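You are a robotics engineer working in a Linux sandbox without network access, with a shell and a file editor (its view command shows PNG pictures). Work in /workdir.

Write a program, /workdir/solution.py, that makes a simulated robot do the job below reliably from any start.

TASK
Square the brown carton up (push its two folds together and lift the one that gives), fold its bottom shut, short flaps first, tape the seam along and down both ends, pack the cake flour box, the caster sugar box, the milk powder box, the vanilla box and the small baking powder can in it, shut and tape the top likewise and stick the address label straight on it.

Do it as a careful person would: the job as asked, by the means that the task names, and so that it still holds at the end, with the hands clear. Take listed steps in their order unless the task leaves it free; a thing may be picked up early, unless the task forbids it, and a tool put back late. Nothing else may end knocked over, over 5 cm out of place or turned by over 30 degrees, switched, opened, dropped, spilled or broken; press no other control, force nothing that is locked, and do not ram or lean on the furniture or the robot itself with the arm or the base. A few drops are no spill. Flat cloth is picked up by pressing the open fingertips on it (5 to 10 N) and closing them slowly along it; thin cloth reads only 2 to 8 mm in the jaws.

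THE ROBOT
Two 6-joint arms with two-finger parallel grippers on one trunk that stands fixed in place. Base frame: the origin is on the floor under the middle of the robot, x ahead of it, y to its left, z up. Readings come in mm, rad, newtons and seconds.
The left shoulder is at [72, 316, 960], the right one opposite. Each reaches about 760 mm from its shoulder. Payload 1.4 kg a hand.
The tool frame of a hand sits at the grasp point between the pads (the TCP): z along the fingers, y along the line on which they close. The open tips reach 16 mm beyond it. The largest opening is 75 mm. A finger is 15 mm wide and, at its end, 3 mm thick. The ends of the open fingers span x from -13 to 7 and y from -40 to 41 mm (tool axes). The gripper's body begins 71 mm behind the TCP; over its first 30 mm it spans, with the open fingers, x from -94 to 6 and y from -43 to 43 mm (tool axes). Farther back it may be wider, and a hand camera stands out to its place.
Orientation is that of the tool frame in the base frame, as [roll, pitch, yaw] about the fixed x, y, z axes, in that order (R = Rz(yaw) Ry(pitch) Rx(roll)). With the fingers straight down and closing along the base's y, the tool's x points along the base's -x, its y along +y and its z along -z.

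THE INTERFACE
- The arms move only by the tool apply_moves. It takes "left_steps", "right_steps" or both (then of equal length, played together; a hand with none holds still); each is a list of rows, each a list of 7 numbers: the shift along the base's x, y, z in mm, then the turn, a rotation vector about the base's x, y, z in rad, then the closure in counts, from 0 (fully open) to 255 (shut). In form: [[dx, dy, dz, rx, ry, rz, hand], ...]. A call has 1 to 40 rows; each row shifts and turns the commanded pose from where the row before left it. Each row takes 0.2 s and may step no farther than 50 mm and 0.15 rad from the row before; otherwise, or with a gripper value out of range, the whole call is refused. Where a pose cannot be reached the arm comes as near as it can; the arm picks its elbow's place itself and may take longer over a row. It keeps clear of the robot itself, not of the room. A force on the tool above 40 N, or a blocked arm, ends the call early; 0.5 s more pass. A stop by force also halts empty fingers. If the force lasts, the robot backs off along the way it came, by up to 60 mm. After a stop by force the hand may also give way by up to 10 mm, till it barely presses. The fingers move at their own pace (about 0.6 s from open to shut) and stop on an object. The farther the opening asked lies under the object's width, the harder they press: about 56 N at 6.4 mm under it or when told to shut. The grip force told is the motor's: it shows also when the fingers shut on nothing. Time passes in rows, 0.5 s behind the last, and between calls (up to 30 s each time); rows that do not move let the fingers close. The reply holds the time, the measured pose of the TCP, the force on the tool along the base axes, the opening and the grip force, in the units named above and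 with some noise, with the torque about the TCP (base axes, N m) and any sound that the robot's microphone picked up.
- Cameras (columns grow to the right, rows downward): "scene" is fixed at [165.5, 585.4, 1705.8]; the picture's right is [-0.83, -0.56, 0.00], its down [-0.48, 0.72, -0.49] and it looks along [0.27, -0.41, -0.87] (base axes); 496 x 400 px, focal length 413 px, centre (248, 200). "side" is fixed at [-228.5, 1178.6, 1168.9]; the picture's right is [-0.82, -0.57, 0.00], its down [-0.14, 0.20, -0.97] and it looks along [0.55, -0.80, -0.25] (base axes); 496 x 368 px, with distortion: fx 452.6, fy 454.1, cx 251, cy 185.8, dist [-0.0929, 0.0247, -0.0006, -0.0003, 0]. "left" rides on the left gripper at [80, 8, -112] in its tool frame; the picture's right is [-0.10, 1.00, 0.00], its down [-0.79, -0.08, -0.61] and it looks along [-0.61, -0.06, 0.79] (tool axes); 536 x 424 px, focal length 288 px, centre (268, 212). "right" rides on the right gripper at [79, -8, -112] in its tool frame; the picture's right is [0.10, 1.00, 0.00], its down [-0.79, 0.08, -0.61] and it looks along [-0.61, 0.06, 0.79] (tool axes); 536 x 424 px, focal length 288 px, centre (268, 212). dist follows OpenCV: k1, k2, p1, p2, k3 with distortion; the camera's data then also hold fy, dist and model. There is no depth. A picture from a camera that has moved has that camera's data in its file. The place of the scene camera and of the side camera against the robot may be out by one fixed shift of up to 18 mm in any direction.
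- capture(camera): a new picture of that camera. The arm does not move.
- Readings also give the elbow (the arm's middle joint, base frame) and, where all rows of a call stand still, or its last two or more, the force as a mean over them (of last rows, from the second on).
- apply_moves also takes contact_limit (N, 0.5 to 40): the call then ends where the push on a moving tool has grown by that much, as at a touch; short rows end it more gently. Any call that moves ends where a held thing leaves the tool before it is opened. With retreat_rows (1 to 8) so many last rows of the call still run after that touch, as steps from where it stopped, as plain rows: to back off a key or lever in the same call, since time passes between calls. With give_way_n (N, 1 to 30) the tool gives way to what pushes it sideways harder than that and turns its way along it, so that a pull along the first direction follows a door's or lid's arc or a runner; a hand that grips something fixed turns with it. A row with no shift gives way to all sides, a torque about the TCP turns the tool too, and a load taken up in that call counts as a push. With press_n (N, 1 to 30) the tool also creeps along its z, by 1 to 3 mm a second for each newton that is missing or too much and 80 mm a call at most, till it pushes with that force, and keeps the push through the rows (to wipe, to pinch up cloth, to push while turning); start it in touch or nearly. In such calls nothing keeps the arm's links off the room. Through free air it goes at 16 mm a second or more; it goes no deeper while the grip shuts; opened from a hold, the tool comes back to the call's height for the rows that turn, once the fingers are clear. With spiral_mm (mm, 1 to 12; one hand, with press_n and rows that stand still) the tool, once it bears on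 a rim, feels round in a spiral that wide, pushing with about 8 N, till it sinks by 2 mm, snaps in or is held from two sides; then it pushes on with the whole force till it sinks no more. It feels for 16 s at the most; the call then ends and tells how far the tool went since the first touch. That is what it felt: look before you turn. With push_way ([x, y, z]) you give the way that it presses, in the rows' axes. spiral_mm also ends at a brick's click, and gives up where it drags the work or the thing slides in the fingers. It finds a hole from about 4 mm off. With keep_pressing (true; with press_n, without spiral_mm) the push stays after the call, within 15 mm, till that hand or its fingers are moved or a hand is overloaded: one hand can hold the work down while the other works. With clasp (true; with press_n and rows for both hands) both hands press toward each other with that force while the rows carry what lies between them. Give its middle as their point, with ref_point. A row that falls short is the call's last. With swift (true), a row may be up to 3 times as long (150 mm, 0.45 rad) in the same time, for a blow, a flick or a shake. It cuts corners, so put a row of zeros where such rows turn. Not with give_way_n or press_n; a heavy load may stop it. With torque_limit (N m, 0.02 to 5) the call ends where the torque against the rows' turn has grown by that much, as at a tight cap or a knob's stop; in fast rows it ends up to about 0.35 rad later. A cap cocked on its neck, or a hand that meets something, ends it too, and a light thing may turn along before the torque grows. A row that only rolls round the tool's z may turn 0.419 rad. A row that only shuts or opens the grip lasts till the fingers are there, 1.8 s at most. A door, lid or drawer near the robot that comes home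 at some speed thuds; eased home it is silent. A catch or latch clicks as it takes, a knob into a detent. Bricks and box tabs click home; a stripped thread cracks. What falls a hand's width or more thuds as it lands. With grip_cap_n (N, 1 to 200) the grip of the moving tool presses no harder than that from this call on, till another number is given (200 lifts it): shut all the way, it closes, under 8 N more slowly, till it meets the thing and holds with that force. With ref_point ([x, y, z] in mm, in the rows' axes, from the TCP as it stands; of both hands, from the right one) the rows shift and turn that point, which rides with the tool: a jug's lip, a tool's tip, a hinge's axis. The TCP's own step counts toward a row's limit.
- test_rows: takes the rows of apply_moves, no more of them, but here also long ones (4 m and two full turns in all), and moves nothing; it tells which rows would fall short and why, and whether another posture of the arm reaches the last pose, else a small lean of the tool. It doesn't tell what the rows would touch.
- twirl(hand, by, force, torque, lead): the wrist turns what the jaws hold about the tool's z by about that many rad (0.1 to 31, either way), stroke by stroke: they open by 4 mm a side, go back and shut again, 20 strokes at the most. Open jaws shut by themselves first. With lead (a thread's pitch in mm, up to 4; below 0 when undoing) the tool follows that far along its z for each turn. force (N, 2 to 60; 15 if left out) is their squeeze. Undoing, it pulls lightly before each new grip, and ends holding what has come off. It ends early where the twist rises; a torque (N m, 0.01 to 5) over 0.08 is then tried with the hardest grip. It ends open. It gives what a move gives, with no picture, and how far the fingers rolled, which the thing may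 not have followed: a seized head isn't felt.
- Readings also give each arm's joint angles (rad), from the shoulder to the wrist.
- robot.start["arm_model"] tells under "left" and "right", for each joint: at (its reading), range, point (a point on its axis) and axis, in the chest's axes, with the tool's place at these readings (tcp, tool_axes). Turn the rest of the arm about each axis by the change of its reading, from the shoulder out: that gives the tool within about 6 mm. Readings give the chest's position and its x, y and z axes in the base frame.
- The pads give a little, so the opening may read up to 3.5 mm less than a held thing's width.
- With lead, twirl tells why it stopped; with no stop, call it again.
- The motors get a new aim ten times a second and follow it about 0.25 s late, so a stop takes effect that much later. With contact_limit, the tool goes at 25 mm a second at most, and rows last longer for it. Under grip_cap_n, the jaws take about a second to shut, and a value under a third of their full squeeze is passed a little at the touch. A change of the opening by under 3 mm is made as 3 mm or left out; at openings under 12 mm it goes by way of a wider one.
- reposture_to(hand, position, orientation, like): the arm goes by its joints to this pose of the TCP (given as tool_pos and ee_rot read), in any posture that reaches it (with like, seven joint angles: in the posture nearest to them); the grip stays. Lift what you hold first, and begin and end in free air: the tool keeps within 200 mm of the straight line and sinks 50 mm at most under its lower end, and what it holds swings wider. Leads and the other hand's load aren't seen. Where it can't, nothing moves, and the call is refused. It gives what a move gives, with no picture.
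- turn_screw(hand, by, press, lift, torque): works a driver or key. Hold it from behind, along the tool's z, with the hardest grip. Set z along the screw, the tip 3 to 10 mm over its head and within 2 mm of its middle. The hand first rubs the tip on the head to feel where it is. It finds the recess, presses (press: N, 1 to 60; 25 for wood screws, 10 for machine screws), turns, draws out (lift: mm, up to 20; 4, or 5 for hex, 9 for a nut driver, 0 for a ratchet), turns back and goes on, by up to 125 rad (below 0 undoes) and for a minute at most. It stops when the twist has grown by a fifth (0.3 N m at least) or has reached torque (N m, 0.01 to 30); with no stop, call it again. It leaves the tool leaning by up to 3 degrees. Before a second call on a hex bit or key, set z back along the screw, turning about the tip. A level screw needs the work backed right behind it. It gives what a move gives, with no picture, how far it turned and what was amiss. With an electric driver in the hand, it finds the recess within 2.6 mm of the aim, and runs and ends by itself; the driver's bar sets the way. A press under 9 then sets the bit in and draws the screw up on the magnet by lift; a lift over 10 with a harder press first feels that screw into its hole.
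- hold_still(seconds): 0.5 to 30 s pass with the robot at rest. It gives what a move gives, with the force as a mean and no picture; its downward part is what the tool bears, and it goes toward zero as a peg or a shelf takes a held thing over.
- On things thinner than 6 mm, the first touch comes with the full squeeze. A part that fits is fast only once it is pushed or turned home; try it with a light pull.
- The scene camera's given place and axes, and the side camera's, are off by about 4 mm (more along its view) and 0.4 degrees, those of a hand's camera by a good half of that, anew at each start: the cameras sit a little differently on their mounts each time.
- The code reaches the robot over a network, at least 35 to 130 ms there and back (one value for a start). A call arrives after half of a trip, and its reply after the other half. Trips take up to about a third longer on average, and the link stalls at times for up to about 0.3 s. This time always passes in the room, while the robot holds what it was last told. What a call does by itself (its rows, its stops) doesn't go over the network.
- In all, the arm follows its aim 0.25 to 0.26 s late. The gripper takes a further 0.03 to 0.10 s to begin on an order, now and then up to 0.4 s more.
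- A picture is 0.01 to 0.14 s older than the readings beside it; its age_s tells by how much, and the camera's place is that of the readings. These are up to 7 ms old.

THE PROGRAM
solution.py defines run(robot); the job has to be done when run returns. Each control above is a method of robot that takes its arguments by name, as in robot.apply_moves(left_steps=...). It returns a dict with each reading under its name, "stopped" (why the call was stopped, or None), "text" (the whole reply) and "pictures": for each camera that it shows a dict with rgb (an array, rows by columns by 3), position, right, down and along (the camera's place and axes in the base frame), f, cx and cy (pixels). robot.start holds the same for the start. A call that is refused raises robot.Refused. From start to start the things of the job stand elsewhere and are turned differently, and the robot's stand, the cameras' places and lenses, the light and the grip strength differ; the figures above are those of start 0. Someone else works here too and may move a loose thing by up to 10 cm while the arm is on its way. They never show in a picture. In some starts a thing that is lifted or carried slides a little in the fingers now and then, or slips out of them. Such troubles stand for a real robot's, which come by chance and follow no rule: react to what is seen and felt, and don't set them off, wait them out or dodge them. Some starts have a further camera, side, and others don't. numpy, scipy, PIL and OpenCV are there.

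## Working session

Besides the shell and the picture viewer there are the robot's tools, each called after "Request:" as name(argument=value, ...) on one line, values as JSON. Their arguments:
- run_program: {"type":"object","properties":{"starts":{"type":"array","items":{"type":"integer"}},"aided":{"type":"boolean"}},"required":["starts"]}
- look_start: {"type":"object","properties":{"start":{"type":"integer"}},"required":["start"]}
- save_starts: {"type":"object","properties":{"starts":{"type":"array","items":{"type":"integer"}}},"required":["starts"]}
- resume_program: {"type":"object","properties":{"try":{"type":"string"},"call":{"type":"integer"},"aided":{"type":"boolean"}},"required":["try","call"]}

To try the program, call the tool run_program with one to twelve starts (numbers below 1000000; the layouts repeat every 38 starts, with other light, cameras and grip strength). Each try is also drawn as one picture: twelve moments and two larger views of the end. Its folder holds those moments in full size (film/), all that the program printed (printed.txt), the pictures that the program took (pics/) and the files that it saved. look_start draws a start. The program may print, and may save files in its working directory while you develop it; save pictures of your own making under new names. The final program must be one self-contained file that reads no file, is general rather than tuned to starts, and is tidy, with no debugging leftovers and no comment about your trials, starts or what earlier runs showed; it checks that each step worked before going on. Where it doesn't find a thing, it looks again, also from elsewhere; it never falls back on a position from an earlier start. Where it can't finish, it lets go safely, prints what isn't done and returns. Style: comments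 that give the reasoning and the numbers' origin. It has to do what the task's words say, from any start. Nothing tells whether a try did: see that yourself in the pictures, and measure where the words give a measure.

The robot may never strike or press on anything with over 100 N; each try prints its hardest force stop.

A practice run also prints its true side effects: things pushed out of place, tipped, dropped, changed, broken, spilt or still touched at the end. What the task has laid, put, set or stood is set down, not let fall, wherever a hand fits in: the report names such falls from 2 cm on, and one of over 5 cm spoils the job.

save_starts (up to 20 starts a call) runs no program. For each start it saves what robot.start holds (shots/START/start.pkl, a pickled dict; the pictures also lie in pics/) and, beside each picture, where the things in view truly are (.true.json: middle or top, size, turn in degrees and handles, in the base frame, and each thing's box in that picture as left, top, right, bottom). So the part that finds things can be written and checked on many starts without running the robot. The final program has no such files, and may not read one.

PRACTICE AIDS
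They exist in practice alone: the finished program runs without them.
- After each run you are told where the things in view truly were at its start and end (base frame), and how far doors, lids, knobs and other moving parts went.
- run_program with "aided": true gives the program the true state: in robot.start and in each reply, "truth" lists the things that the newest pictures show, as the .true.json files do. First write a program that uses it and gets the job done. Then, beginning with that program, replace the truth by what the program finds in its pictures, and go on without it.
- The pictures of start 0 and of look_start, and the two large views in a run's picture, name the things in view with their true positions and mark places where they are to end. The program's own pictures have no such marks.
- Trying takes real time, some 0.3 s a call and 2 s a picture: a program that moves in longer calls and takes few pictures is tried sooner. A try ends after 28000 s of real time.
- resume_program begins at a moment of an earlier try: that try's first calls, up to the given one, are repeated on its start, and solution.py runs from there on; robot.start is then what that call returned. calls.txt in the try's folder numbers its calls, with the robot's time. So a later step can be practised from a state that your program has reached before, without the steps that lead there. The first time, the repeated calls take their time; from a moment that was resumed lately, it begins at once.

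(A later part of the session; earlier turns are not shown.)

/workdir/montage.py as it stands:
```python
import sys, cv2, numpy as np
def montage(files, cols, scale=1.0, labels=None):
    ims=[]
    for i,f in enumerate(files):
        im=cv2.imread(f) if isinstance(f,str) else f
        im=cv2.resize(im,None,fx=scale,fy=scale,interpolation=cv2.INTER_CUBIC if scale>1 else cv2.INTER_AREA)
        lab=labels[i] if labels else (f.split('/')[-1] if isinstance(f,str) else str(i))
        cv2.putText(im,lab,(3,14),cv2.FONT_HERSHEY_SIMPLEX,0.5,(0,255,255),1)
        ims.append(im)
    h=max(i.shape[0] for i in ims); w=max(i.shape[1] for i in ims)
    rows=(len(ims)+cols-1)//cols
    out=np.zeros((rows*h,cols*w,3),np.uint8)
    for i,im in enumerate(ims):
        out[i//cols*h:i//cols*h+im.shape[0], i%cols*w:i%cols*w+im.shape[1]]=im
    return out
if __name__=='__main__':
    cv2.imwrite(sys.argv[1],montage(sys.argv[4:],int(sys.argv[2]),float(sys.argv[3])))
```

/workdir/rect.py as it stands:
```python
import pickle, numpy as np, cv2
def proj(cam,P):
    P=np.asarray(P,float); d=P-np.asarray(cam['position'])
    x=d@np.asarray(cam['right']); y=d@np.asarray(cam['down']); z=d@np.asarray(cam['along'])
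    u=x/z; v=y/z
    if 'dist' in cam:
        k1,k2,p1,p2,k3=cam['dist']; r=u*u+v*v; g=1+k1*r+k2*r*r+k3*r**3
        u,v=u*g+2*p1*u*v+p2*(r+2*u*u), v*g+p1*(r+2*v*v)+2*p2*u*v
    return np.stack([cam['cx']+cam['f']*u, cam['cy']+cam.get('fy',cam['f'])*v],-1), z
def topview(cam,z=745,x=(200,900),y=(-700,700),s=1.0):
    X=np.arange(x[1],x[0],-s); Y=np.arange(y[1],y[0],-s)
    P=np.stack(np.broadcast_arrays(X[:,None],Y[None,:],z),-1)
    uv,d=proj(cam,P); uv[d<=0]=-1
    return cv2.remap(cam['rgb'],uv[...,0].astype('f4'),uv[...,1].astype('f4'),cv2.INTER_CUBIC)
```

View /workdir/v/b.png

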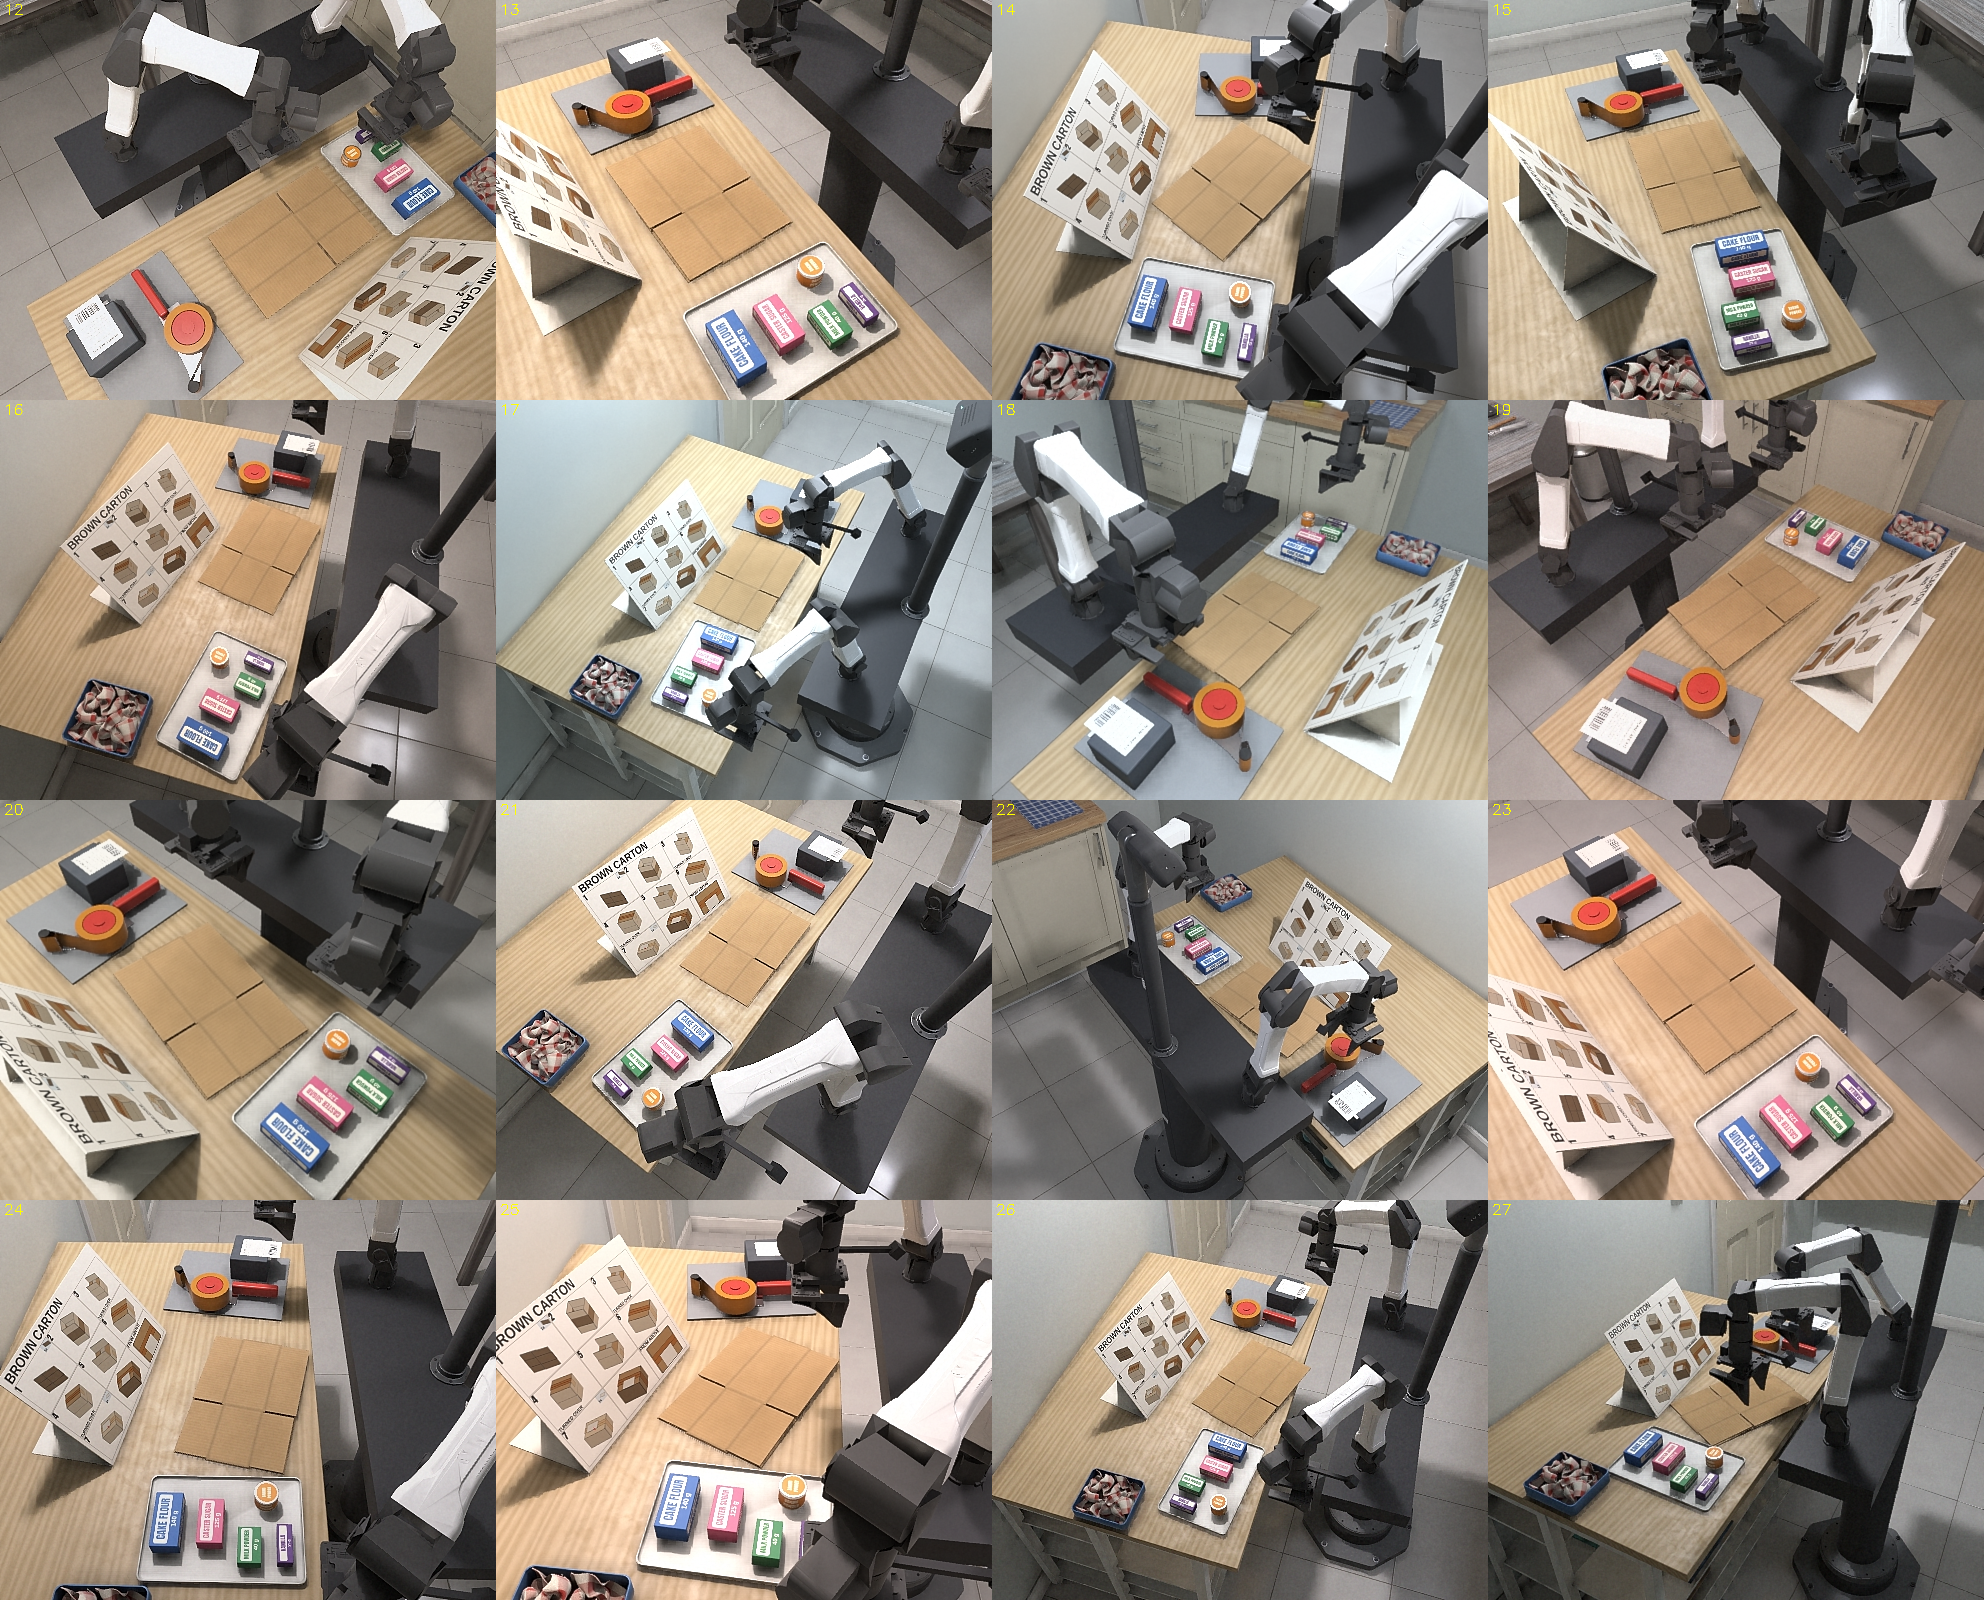

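```bash
cd /workdir; cat > kin.py <<'E'
import numpy as np, pickle
from scipy.spatial.transform import Rotation as Rot
d=pickle.load(open('/workdir/shots/0/start.pkl','rb'))
for h in ('left','right'):
    m=d['arm_model'][h]
    at=np.array(m['at']); P=np.array(m['point']); A=np.array(m['axis'])
    # bring to the zero configuration
    R=np.eye(3); t=np.zeros(3); out=[]
    for i in range(7):
        if i==2: continue
        p=R@P[i]+t; a=R@A[i]; out.append((p,a))
        q=-at[i]
        Ri=Rot.from_rotvec(a/np.linalg.norm(a)*q).as_matrix()
        R=Ri@R; t=Ri@(t-p)+p
    print(h)
    for p,a in out: print(np.round(p,1),np.round(a,3))
    print(np.round(R@np.array(m['tcp'])+t,1)); print(np.round(R@np.array(m['tool_axes']).T,3))
E
python3 kin.py
cat > solution.py <<'E'
import numpy as np, os, sys, time
def run(robot):
    print(os.getcwd(), os.listdir('.'), sys.version, os.cpu_count())
    print([a for a in dir(robot) if not a.startswith('_')])
    t=time.time()
    r=robot.apply_moves(left_steps=[[10,0,0,0,0,0,0]]*2)
    print(time.time()-t, list(r.keys()), list(r['pictures'].keys())); print(r['text'])
    t=time.time()
    r=robot.capture(camera='left')
    print(time.time()-t, list(r.keys()), list(r['pictures'].keys())); print(r['text'])
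    t=time.time()
    r=robot.test_rows(left_steps=[[400,0,0,0,0,0,0],[400,0,0,0,0,0,0]])
    print(time.time()-t, list(r.keys())); print(r['text'])
    t=time.time()
    r=robot.hold_still(seconds=1)
    print(time.time()-t, list(r.keys())); print(r['text'])
    t=time.time()
    r=robot.apply_moves(left_steps=[[0,0,1,0,0,0,0]]*40)
    print(time.time()-t); print(r['text'])
E
```

```text
left
[ 60.  300.  -40.9] [ 0.  0. -1.]
[ 79.9 300.    0. ] [0. 1. 0.]
[ 80.  299.9 264. ] [0. 1. 0.]
[ 20.  300.  508.9] [ 0.  1. -0.]
[-19.5 300.  582.9] [-1.  0. -0.]
[ 19.9 264.7 582.9] [0. 1. 0.]
[ 63.9 133.7 582.9]
[[ 1. -0. -0.]
 [ 0. -0. -1.]
 [ 0.  1. -0.]]
right
[  60.  -300.   -40.9] [0. 0. 1.]
[  80.  -299.9    0. ] [0. 1. 0.]
[  80. -300.  264.] [ 0.  1. -0.]
[  20.1 -300.   509. ] [ 0.  1. -0.]
[ -19.4 -300.   583. ] [1. 0. 0.]
[  20.1 -264.7  583. ] [-0.  1. -0.]
[  64.2 -133.7  583. ]
[[ 1. -0. -0.]
 [ 0. -0.  1.]
 [-0. -1. -0.]]
```

Request:
run_program(starts=[36], aided=true)

```text
start 36: the program ran to its end; ended at 11 s after 5 calls; force stops 0; side effects: none; picture: runs/003_start36/film.png
truly, at the start (base frame, mm): brown carton middle [423.0, 95.0, 742.0], turned -88.0 degrees; cake flour box middle [457.0, 333.0, 764.0], turned -170.0 degrees; brown carton inside top [379.0, 94.0, 818.0], turned -88.0 degrees; caster sugar box middle [442.0, 417.0, 761.0], turned -170.0 degrees; milk powder box middle [472.0, 500.0, 759.0], turned -170.0 degrees; vanilla box middle [455.0, 566.0, 758.0], turned -170.0 degrees; small baking powder can middle [365.0, 514.0, 764.0], turned -170.0 degrees; address label middle [393.0, -417.0, 823.0], turned -88.0 degrees; brown carton back bottom flap middle [338.0, -57.0, 751.0], turned to 0.0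 degrees (shut 90.0, open 0.0); brown carton front bottom flap middle [334.0, 92.0, 742.0], turned to 0.0 degrees (shut 90.0, open 0.0); brown carton left bottom flap middle [337.0, 128.0, 748.0], turned to 0.0 degrees (shut 90.0, open 0.0); brown carton back wall middle [427.0, -55.0, 751.0], turned to 178.0 degrees (shut 90.0, open 0.0); brown carton left wall middle [422.0, 130.0, 748.0], turned to 2.0 degrees (shut 90.0, open 0.0); brown carton back top flap middle [516.0, -53.0, 751.0], turned to 0.0 degrees (shut 90.0, open 0.0); brown carton front top flap middle [512.0, 97.0, 742.0], turned to 0.0 degrees (shut 90.0, open 0.0); brown carton left top flap middle [507.0, 132.0, 748.0], turned to 0.0 degrees (shut 90.0, open 0.0)
truly, at the end (base frame, mm): brown carton middle [423.0, 95.0, 742.0], turned -88.0 degrees; cake flour box middle [457.0, 333.0, 764.0], turned -170.0 degrees; brown carton inside top [379.0, 94.0, 818.0], turned -88.0 degrees; caster sugar box middle [442.0, 417.0, 761.0], turned -170.0 degrees; milk powder box middle [472.0, 500.0, 759.0], turned -170.0 degrees; vanilla box middle [455.0, 566.0, 758.0], turned -170.0 degrees; small baking powder can middle [365.0, 514.0, 764.0], turned -170.0 degrees; address label middle [393.0, -417.0, 823.0], turned -88.0 degrees; brown carton back bottom flap middle [338.0, -57.0, 751.0], turned to 0.0 degrees (shut 90.0, open 0.0); brown carton front bottom flap middle [334.0, 92.0, 742.0], turned to 0.0 degrees (shut 90.0, open 0.0); brown carton left bottom flap middle [337.0, 128.0, 748.0], turned to 0.0 degrees (shut 90.0, open 0.0); brown carton back wall middle [427.0, -55.0, 751.0], turned to 178.0 degrees (shut 90.0, open 0.0); brown carton left wall middle [422.0, 130.0, 748.0], turned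 to 2.0 degrees (shut 90.0, open 0.0); brown carton back top flap middle [516.0, -53.0, 751.0], turned to 0.0 degrees (shut 90.0, open 0.0); brown carton front top flap middle [512.0, 97.0, 742.0], turned to 0.0 degrees (shut 90.0, open 0.0); brown carton left top flap middle [507.0, 132.0, 748.0], turned to 0.0 degrees (shut 90.0, open 0.0)
truly, parts that move: brown carton back bottom flap turns from 90 (shut) to 0 (open) degrees: 0 at the start, 0 to 0 on the way, 0 at the end; brown carton front bottom flap turns from 90 (shut) to 0 (open) degrees: 0 at the start, 0 to 0 on the way, 0 at the end; brown carton left bottom flap turns from 90 (shut) to 0 (open) degrees: 0 at the start, 0 to 0 on the way, 0 at the end; brown carton back wall turns from 90 (shut) to 0 (open) degrees: 178 at the start, 178 to 178 on the way, 178 at the end; brown carton left wall turns from 90 (shut) to 0 (open) degrees: 2 at the start, 2 to 2 on the way, 2 at the end; brown carton back top flap turns from 90 (shut) to 0 (open) degrees: 0 at the start, 0 to 0 on the way, 0 at the end; brown carton front top flap turns from 90 (shut) to 0 (open) degrees: 0 at the start, 0 to 0 on the way, 0 at the end; brown carton left top flap turns from 90 (shut) to 0 (open) degrees: 0 at the start, 0 to 0 on the way, 0 at the end
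, 1175.1]
left joints allow a turn about the tool's z of: [1.047, -3.142]
chest position: [-0.2, 0.1, 960.0]
chest axes: [[1.0, 0.0, 0.0], [0.0, 1.0, 0.0], [0.0, 0.0, 1.0]]
0.4401066303253174 ['stopped', 'text', 'taken', 'truth', 'pictures'] ['left']
taken
0.17615318298339844 ['stopped', 'text', 'left hand would fall short', 'truth', 'pictures']
left hand would fall short: row 1, 2 (row 1: joint 4 at its end (1 is at the shoulder); short by 242.0 mm and 0.0 rad; no clear posture reaches the last pose from here)
1.3349804878234863 ['stopped', 'text', 'clock', 'left_tool_pos', 'left_ee_rot', 'left_contact_force', 'left_mean force', 'left_torque', 'left_grip_width', 'left_grip_force', 'left_joint angles', 'left_elbow', 'right_tool_pos', 'right_ee_rot', 'right_contact_force', 'right_mean force', 'right_torque', 'right_grip_width', 'right_grip_force', 'right_joint angles', 'right_elbow', 'chest position', 'chest axes', 'truth', 'pictures']
clock: 2.6
left_tool_pos: [182.1, 534.2, 1000.0]
left_ee_rot: [3.13, -0.004, -3.136]
left_contact_force: [-2.1, -2.4, -2.4]
left_mean force: [-2.77, -2.23, -2.51]
left_torque: [0.0, -0.05, 0.0]
left_grip_width: 75.1
left_grip_force: 0.1
left_joint angles: [-0.948, 0.051, 0.0, 1.695, 1.388, 1.581, -0.942]
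left_elbow: [79.9, 327.1, 1224.2]
right_tool_pos: [267.7, 42.1, 964.7]
right_ee_rot: [3.136, 0.004, -3.123]
right_contact_force: [-0.6, 0.4, 0.7]
right_mean force: [0.02, 0.03, -0.01]
right_torque: [-0.02, -0.02, 0.02]
right_grip_width: 75.1
right_grip_force: 0.2
right_joint angles: [0.937, 0.62, 0.0, 1.072, 1.443, 1.571, 0.918]
right_elbow: [161.9, -160.2, 1175.1]
chest position: [-0.2, 0.1, 960.0]
chest axes: [[1.0, 0.0, 0.0], [0.0, 1.0, 0.0], [0.0, 0.0, 1.0]]
7.342841148376465
clock: 11.2
left_tool_pos: [184.3, 534.8, 1035.3]
left_ee_rot: [3.124, 0.0, -3.136]
left_contact_force: [-1.9, -2.3, -3.2]
left_torque: [0.03, -0.03, -0.04]
left_grip_width: 75.1
left_grip_force: 0.0
left_joint angles: [-0.944, 0.072, 0.0, 1.532, 1.525, 1.581, -0.939]
left_elbow: [82.9, 330.7, 1223.1]
right_tool_pos: [267.7, 42.1, 964.7]
right_ee_rot: [3.136, 0.004, -3.123]
right_contact_force: [-0.2, 0.2, 0.0]
right_torque: [0.0, -0.02, 0.01]
right_grip_width: 75.1
right_grip_force: 0.0
right_joint angles: [0.937, 0.62, 0.0, 1.072, 1.443, 1.571, 0.918]
right_elbow: [161.9, -160.2, 1175.1]
left joints allow a turn about the tool's z of: [1.047, -0.349]
chest position: [-0.2, 0.1, 960.0]
chest axes: [[1.0, 0.0, 0.0], [0.0, 1.0, 0.0], [0.0, 0.0, 1.0]]
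```

```bash
cd /workdir; ls -R runs | head -50; head -40 runs/003_start36/printed.txt; cat runs/003_start36/calls.txt
```

```text
runs:
003_start36

runs/003_start36:
calls.txt
film
film.png
pics
printed.txt
solution.py

runs/003_start36/film:
00_0s.png
01_0s.png
02_0s.png
03_11s.png
04_11s.png
05_11s.png
06_11s.png
07_11s.png
08_11s.png
09_11s.png
10_11s.png
11_11s.png

runs/003_start36/pics:
000_left.json
000_left.png
000_right.json
000_right.png
000_scene.json
000_scene.png
000_side.json
000_side.png
002_left.json
002_left.png
/workdir/runs/003_start36 ['.link', 'solution.py', 'printed.txt', 'pics'] 3.13.15 (main, Aug  5 2026, 12:25:43) [GCC 15.3.0] 2
['Refused', 'start']
0.8913722038269043 ['stopped', 'text', 'clock', 'left_tool_pos', 'left_ee_rot', 'left_contact_force', 'left_torque', 'left_grip_width', 'left_grip_force', 'left_joint angles', 'left_elbow', 'right_tool_pos', 'right_ee_rot', 'right_contact_force', 'right_torque', 'right_grip_width', 'right_grip_force', 'right_joint angles', 'right_elbow', "left joints allow a turn about the tool's z of", 'chest position', 'chest axes', 'truth', 'pictures'] []
clock: 1.0
left_tool_pos: [181.7, 534.1, 999.6]
left_ee_rot: [3.131, -0.006, 3.14]
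left_contact_force: [-3.5, -2.3, -2.5]
left_torque: [0.0, -0.01, -0.04]
left_grip_width: 75.1
left_grip_force: 0.0
left_joint angles: [-0.948, 0.051, 0.0, 1.696, 1.388, 1.581, -0.949]
left_elbow: [79.0, 327.0, 1223.9]
right_tool_pos: [267.7, 42.1, 964.7]
right_ee_rot: [3.136, 0.004, -3.123]
right_contact_force: [0.3, -0.8, 0.1]
right_torque: [0.01, -0.03, 0.02]
right_grip_width: 75.1
right_grip_force: 0.0
right_joint angles: [0.937, 0.62, 0.0, 1.072, 1.443, 1.571, 0.918]
right_elbow: [161.9, -160.2, 1175.1]
left joints allow a turn about the tool's z of: [1.047, -3.142]
chest position: [-0.2, 0.1, 960.0]
chest axes: [[1.0, 0.0, 0.0], [0.0, 1.0, 0.0], [0.0, 0.0, 1.0]]
0.4401066303253174 ['stopped', 'text', 'taken', 'truth', 'pictures'] ['left']
taken
0.17615318298339844 ['stopped', 'text', 'left hand would fall short', 'truth', 'pictures']
left hand would fall short: row 1, 2 (row 1: joint 4 at its end (1 is at the shoulder); short by 242.0 mm and 0.0 rad; no clear posture reaches the last pose from here)
1.3349804878234863 ['stopped', 'text', 'clock', 'left_tool_pos', 'left_ee_rot', 'left_contact_force', 'left_mean force', 'left_torque', 'left_grip_width', 'left_grip_force', 'left_joint angles', 'left_elbow', 'right_tool_pos', 'right_ee_rot', 'right_contact_force', 'right_mean force', 'right_torque', 'right_grip_width', 'right_grip_force', 'right_joint angles', 'right_elbow', 'chest position', 'chest axes', 'truth', 'pictures']
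clock: 2.6
left_tool_pos: [182.1, 534.2, 1000.0]
left_ee_rot: [3.13, -0.004, -3.136]
left_contact_force: [-2.1, -2.4, -2.4]
left_mean force: [-2.77, -2.23, -2.51]
left_torque: [0.0, -0.05, 0.0]
left_grip_width: 75.1
left_grip_force: 0.1
left_joint angles: [-0.948, 0.051, 0.0, 1.695, 1.388, 1.581, -0.942]
left_elbow: [79.9, 327.1, 1224.2]
right_tool_pos: [267.7, 42.1, 964.7]
right_ee_rot: [3.136, 0.004, -3.123]
1 1.0 s apply_moves
2 1.0 s capture
3 1.1 s test_rows
4 2.6 s hold_still
5 11.2 s apply_moves
```

View /workdir/runs/003_start36/film.png

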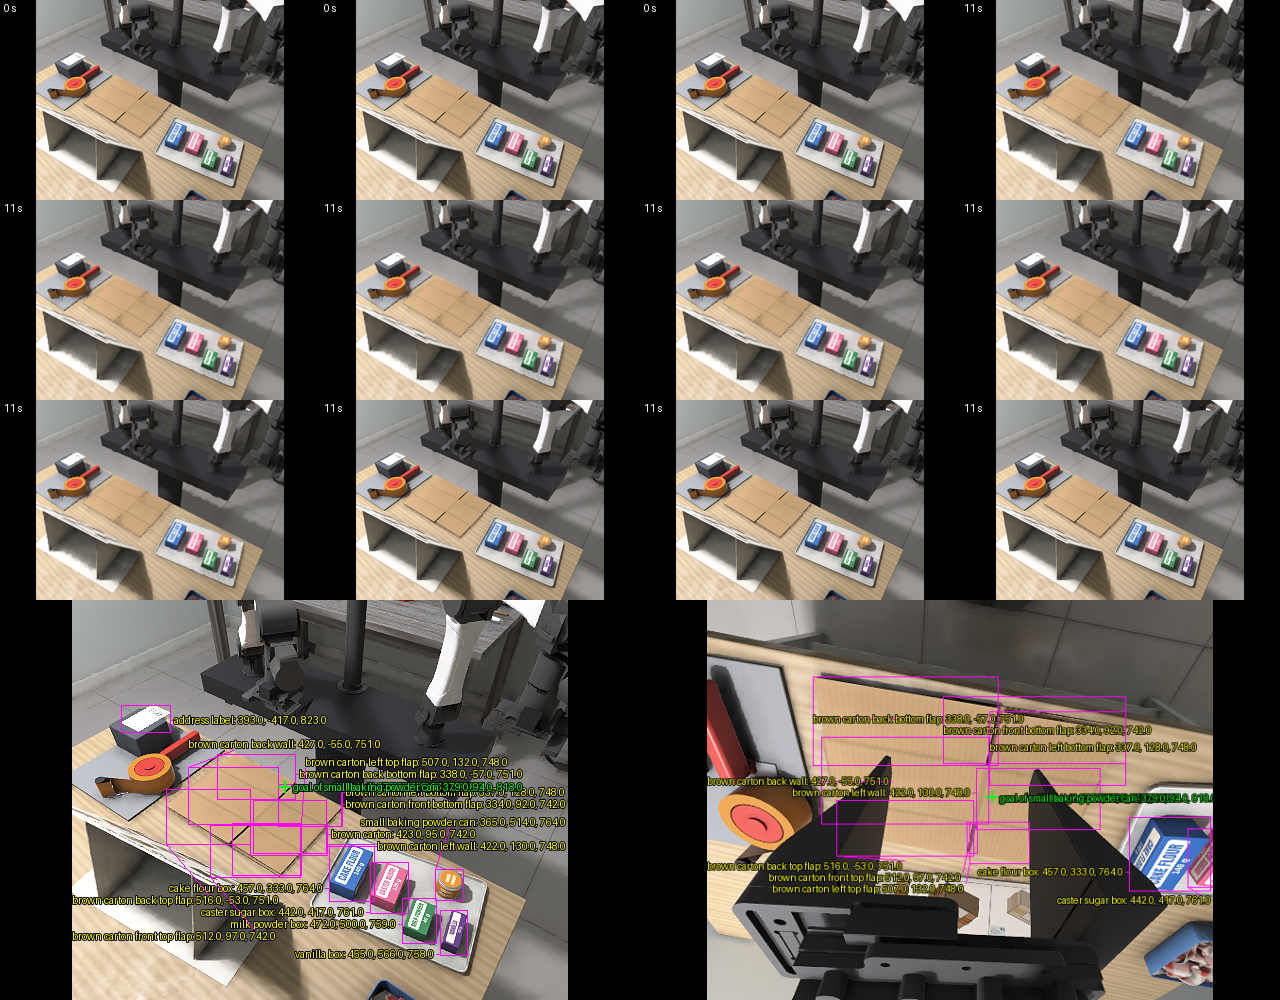

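```bash
cd /workdir; cat > lib0.py <<'E'
import numpy as np, cv2, pickle, json
from scipy.spatial.transform import Rotation as Rot
np.set_printoptions(precision=1,suppress=True,linewidth=160)
V=lambda *a: np.array(a,float)
def unit(v): v=np.asarray(v,float); return v/np.linalg.norm(v)
def rot(axis,deg): return Rot.from_rotvec(unit(axis)*np.radians(deg)).as_matrix()
X,Y,Z=np.eye(3)
def frame(z,y=None,x=None):
    z=unit(z)
    if y is not None:
        y=unit(np.asarray(y)-z*np.dot(y,z)); x=np.cross(y,z)
    else:
        x=unit(np.asarray(x)-z*np.dot(x,z)); y=np.cross(z,x)
    return np.column_stack([x,y,z])
SIDE={'left':1,'right':-1}
LIM=np.array([[-2.583,3.019],[-1.536,2.059],[0.035,3.054],[-1.536,1.536],[0.035,3.107],[-2.059,2.059]])
L2,L3=264.,np.hypot(245,60); A3=np.arctan2(60,245)
def ik(hand,p,R):
    """joints, margin (rad; negative if out of reach)"""
    s=SIDE[hand]
    W=np.asarray(p)-R@V(44,0,166.3)-V(60,300*s,960)
    az=np.arctan2(W[1],W[0]); er=V(np.cos(az),np.sin(az),0); et=np.cross(Z,er)
    z=R[:,2]; phi=np.arctan2(z@er,z[2])
    if phi<-1: phi+=2*np.pi
    q5=np.arccos(np.clip(-s*(z@et),-1,1))
    n=er*np.cos(phi)-Z*np.sin(phi)
    q6=-s*np.arctan2(-(R[:,1]@n),R[:,0]@n)
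    r=W@er-20-74*np.sin(phi); h=W[2]-74*np.cos(phi)
    d=np.hypot(r,h); c=(d*d-L2*L2-L3*L3)/(2*L2*L3)
    e=np.arccos(np.clip(c,-1,1))
    q2=np.arctan2(r,h)-np.arctan2(L3*np.sin(e),L2+L3*np.cos(e)); q3=e+A3
    q=V(-s*az,q2,q3,phi-q2-q3,q5,q6)
    m=min((q-LIM[:,0]).min(),(LIM[:,1]-q).min(),e-0.15 if c<1 else -0.15-(d-L2-L3)/100)
    return q,m
def fk(hand,q,allj=False):
    s=SIDE[hand]
    P=[V(60,300*s,919),V(80,300*s,960),V(80,300*s,1224),V(20,300*s,1469),V(20,300*s,1543),V(20,300*s,1543)]
    A=[-s*Z,Y,Y,Y,-s*X,Y]
    R=np.eye(3); t=np.zeros(3); pts=[]; axs=[]
    for p,a,qq in zip(P,A,q):
        pts.append(R@p+t); axs.append(R@a)
        Ri=Rot.from_rotvec(a*qq).as_matrix(); t=t+R@(p-Ri@p); R=R@Ri
    R0=np.column_stack([X,s*Z,-s*Y]); p=R@V(64,133.7*s,1543)+t
    return (p,R@R0,pts,axs) if allj else (p,R@R0)
def proj(cam,P):
    P=np.asarray(P,float); d=P-np.asarray(cam['position'])
    x=d@np.asarray(cam['right']); y=d@np.asarray(cam['down']); z=d@np.asarray(cam['along'])
    u=x/z; v=y/z
    if 'dist' in cam:
        k1,k2,p1,p2,k3=cam['dist']; r=u*u+v*v; g=1+k1*r+k2*r*r+k3*r**3
        u,v=u*g+2*p1*u*v+p2*(r+2*u*u), v*g+p1*(r+2*v*v)+2*p2*u*v
    return np.stack([cam['cx']+cam['f']*u, cam['cy']+cam.get('fy',cam['f'])*v],-1)
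class Rob:
    def __init__(s,robot):
        s.r=robot; s.last=robot.start; s.cmd={h:s.pose(h) for h in SIDE}
        s.grip={h:int(np.clip(round((75-s.last[h+'_grip_width'])/75*255),0,255)) for h in SIDE}
        s.n=0
    def pose(s,h): return V(*s.last[h+'_tool_pos']),Rot.from_euler('xyz',s.last[h+'_ee_rot']).as_matrix()
    def q(s,h): return np.delete(V(*s.last[h+'_joint angles']),2)
    def force(s,h): return V(*s.last.get(h+'_mean force',s.last[h+'_contact_force']))
    def path(s,paths,step=40,turn=0.14,still=0,**kw):
        """paths: hand -> list of (p,R[,grip]); lists of equal length"""
        rows={h:[] for h in paths}; cur={h:s.cmd[h] for h in paths}
        for i in range(len(next(iter(paths.values())))):
            seg={}
            for h,pl in paths.items():
                w=pl[i]; p=cur[h][0] if w[0] is None else V(*w[0]); R=cur[h][1] if w[1] is None else w[1]
                if len(w)>2: s.grip[h]=w[2]
                seg[h]=(p-cur[h][0],Rot.from_matrix(R@cur[h][1].T).as_rotvec()); cur[h]=(p,R)
            n=int(max(1,*[np.ceil(max(np.linalg.norm(d)/step,np.linalg.norm(w)/turn)-1e-6) for d,w in seg.values()]))
            for h,(d,w) in seg.items(): rows[h]+=[[*map(float,d/n),*map(float,w/n),int(s.grip[h])]]*n
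        for h in rows: rows[h]+=[[0,0,0,0,0,0,int(s.grip[h])]]*still
        N=len(next(iter(rows.values())))
        for i in range(0,N,40):
            s.last=s.r.apply_moves(**{h+'_steps':rows[h][i:i+40] for h in rows},**kw); s.n+=1
            if s.last['stopped']:
                print('STOPPED',s.last['stopped'])
                for h in rows: s.cmd[h]=s.pose(h)
                return False
        s.cmd.update(cur); return True
    def go(s,h,p=None,R=None,g=None,**kw): return s.path({h:[(p,R,s.grip[h] if g is None else g)]},**kw)
    def joint_path(s,h,p,R,n=8):
        q0,_=ik(h,*s.cmd[h]); q1,m=ik(h,p,R)
        if m<0: print('UNREACHABLE',h,p,q1,m)
        return [fk(h,q0+(q1-q0)*k/n) for k in range(1,n)]+[(p,R)]
    def goj(s,h,p,R,**kw): return s.path({h:s.joint_path(h,p,R)},**kw)
    def show(s,h,tag=''):
        p,R=s.pose(h); c,Rc=s.cmd[h]
        print(f"{tag} t={s.last['clock']} {h} p={p} lag={p-c} rlag={np.degrees(Rot.from_matrix(R@Rc.T).as_rotvec())} F={s.force(h)} w={s.last[h+'_grip_width']} gf={s.last[h+'_grip_force']}")
    def pic(s,cam):
        r=s.r.capture(camera=cam); s.n+=1; s.truth={t['name']:t for t in r.get('truth',[])} if isinstance(r.get('truth'),list) else r.get('truth')
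        return r['pictures'][cam]
CAM={'left':(V(80,8,-112),V(-.61,-.06,.79)),'right':(V(79,-8,-112),V(-.61,.06,.79))}
def look_pose(h,target,view,dist,down=None,up_deg=12):
    """tool pose whose camera sees target at distance dist along direction view"""
    a=np.radians(37.6-up_deg)
    v=unit(view); x0=-unit(down) if down is not None else None
    Rv=frame(v,x=x0) if x0 is not None else frame(v,y=np.cross(Z,v))
    R=Rv@rot(Y,np.degrees(a))
    c=np.asarray(target)-v*dist
    return c-R@CAM[h][0],R
E
python3 -c "
from lib0 import *
for s in range(0,38,6):
  d=pickle.load(open(f'shots/{s}/start.pkl','rb'))
  for h in SIDE:
    p=V(*d[h+'_tool_pos']);R=Rot.from_euler('xyz',d[h+'_ee_rot']).as_matrix(); q=np.delete(d[h+'_joint angles'],2)
    print(s,h,p,(ik(h,p,R)[0]-q)*1000,fk(h,q)[0]-p)
import rect
from montage import *
ims=[]
for s in [36,0,3,10]:
    d=pickle.load(open(f'shots/{s}/start.pkl','rb'))
    im=rect.topview(d['pictures']['scene'],z=740,x=(200,1000),y=(-700,800),s=1.6)[...,::-1].copy()
    for x in range(200,1000,100): cv2.line(im,(0,int((1000-x)/1.6)),(2000,int((1000-x)/1.6)),(255,255,0),1); cv2.putText(im,str(x),(0,int((1000-x)/1.6)),0,0.4,(0,0,255))
    for y in range(-600,800,200): cv2.line(im,(int((800-y)/1.6),0),(int((800-y)/1.6),2000),(255,255,0),1); cv2.putText(im,str(y),(int((800-y)/1.6),30),0,0.4,(0,0,255))
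    ims.append(im)
cv2.imwrite('v/a.png',montage(ims,2))
"
```

```text
0 left [ 188.1  521.3 1013.9] [-0.2  0.   0.5 -0.6  0.6 -0.6] [ 0.1 -0.1  0.1]
0 right [ 306.5 -378.2  962.2] [ 0.  -0.8  1.7 -0.7 -1.7 -0.4] [ 0.2 -0.3  0.2]
6 left [ 336.2  283.  1006.9] [-0.3 -0.7  1.5 -1.6  0.6  0.1] [-0.  -0.2  0.2]
6 right [324.  -86.7 963.8] [-0.8 -0.7  0.6 -0.5 -2.  -0.4] [ 0.  -0.  -0.1]
12 left [371.7 216.  963.7] [-1.2 -0.6 -0.1  0.3 -0.6  1.2] [-0.  -0.2 -0.2]
12 right [269.7 -46.2 963.9] [ 0.5 -1.   0.7 -0.5  0.1 -0.1] [ 0.2 -0.1 -0.1]
18 left [319.2 432.3 963.5] [-0.  -0.8  1.1 -1.5 -0.4  0.5] [-0.1  0.   0.1]
18 right [ 315.8 -346.5  961.2] [-0.4 -1.2  0.8 -0.7 -1.3  0.2] [ 0.  -0.1 -0.1]
24 left [201.1 521.4 960.2] [-0.7 -1.2  1.2 -0.7 -0.8  0.9] [0.1 0.1 0. ]
24 right [ 302.  -388.   961.2] [-0.7  1.6  1.3  0.6 -0.5  0.9] [ 0.5 -0.1  0.6]
30 left [224.2 502.4 959.9] [ 1.4  1.1 -0.8  1.8  0.   2. ] [-0.1  0.5  0. ]
30 right [ 291.5 -416.3  960.7] [-0.5  0.6  0.2 -0.4  0.3 -0.9] [0.  0.2 0.2]
36 left [ 166.7  536.  1000.5] [-0.3 -0.1 -0.3 -0.7 -0.2 -0.8] [-0.1 -0.2 -0.1]
36 right [267.9  41.9 964.7] [-0.1 -0.7 -0.4  0.8 -0.4  0.3] [ 0.1  0.1 -0.4]
```

View /workdir/v/a.png

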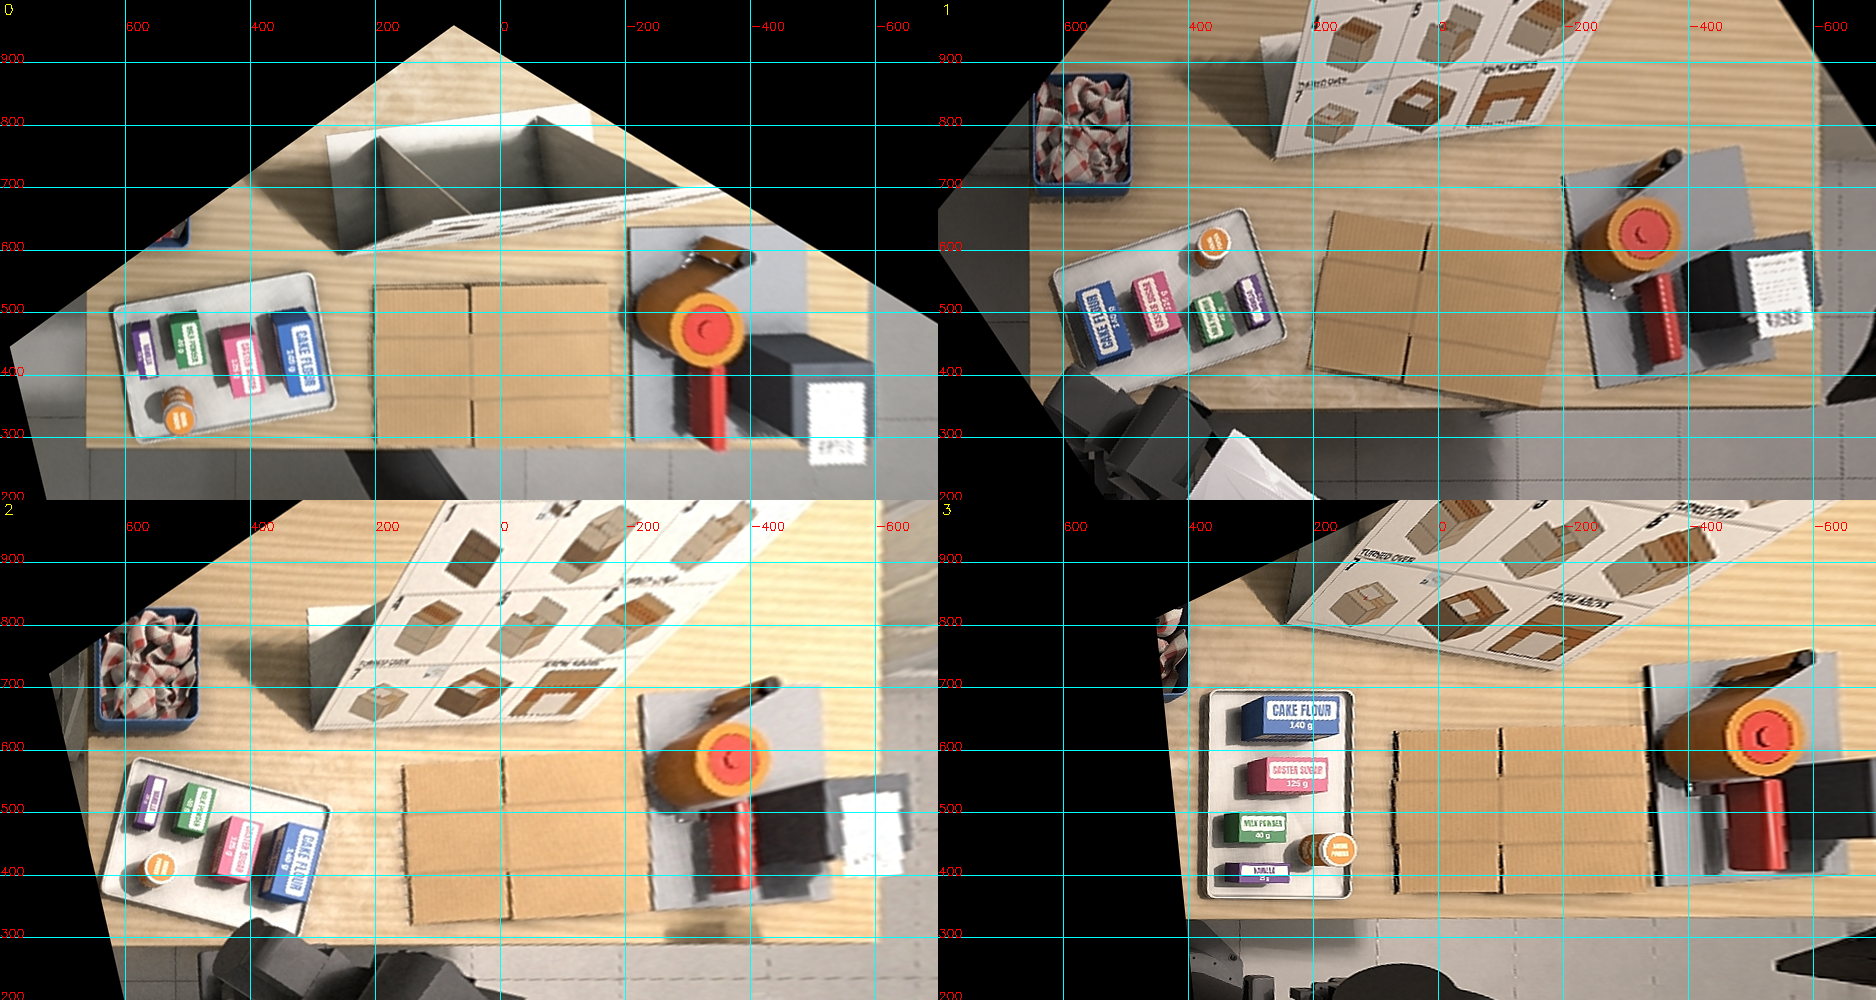

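```bash
cd /workdir; cat > solution.py <<'E'
import sys; sys.path.insert(0,'/workdir')
from lib0 import *
def run(robot):
    r=Rob(robot); h='right'
    # card
    for t,v,d in [((690,30,880),(1,0.35,-0.35),400),((690,-60,960),(1,0.35,-0.35),260),((670,-50,830),(1,0.35,-0.5),260)]:
        p,R=look_pose(h,V(*t),V(*v),d,up_deg=15); print(p,ik(h,p,R))
        r.goj(h,p,R,still=2); r.show(h); r.pic(h)
    h='left'
    r.goj('right',V(300,-300,1000),frame(-Z+0.3*X,y=Y))
    for t,v,d in [((660,130,960),(1,-0.2,-0.35),260),((640,130,830),(1,-0.2,-0.5),260)]:
        p,R=look_pose(h,V(*t),V(*v),d,up_deg=15); print(p,ik(h,p,R))
        r.goj(h,p,R,still=2); r.show(h); r.pic(h)
    h='right'
    for t,v,d in [((450,-290,770),(0.15,0,-1),330),((550,-290,770),(0.3,0,-1),250),((400,-290,770),(0.2,0,-1),240),((400,-420,820),(0.3,0,-1),220)]:
        p,R=look_pose(h,V(*t),V(*v),d,up_deg=15); print(p,ik(h,p,R))
        r.goj(h,p,R,still=2); r.show(h); r.pic(h)
    h='left'
    for t,v,d in [((500,-290,770),(0.3,-1,-0.6),300),((560,-290,770),(0.3,-1,-0.5),220)]:
        r.goj('right',V(250,-500,1000),frame(-Z+0.3*X,y=Y))
        p,R=look_pose(h,V(*t),V(*v),d,up_deg=15); print(p,ik(h,p,R))
        r.goj(h,p,R,still=2); r.show(h); r.pic(h)
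E
```

```text
(no output)
```

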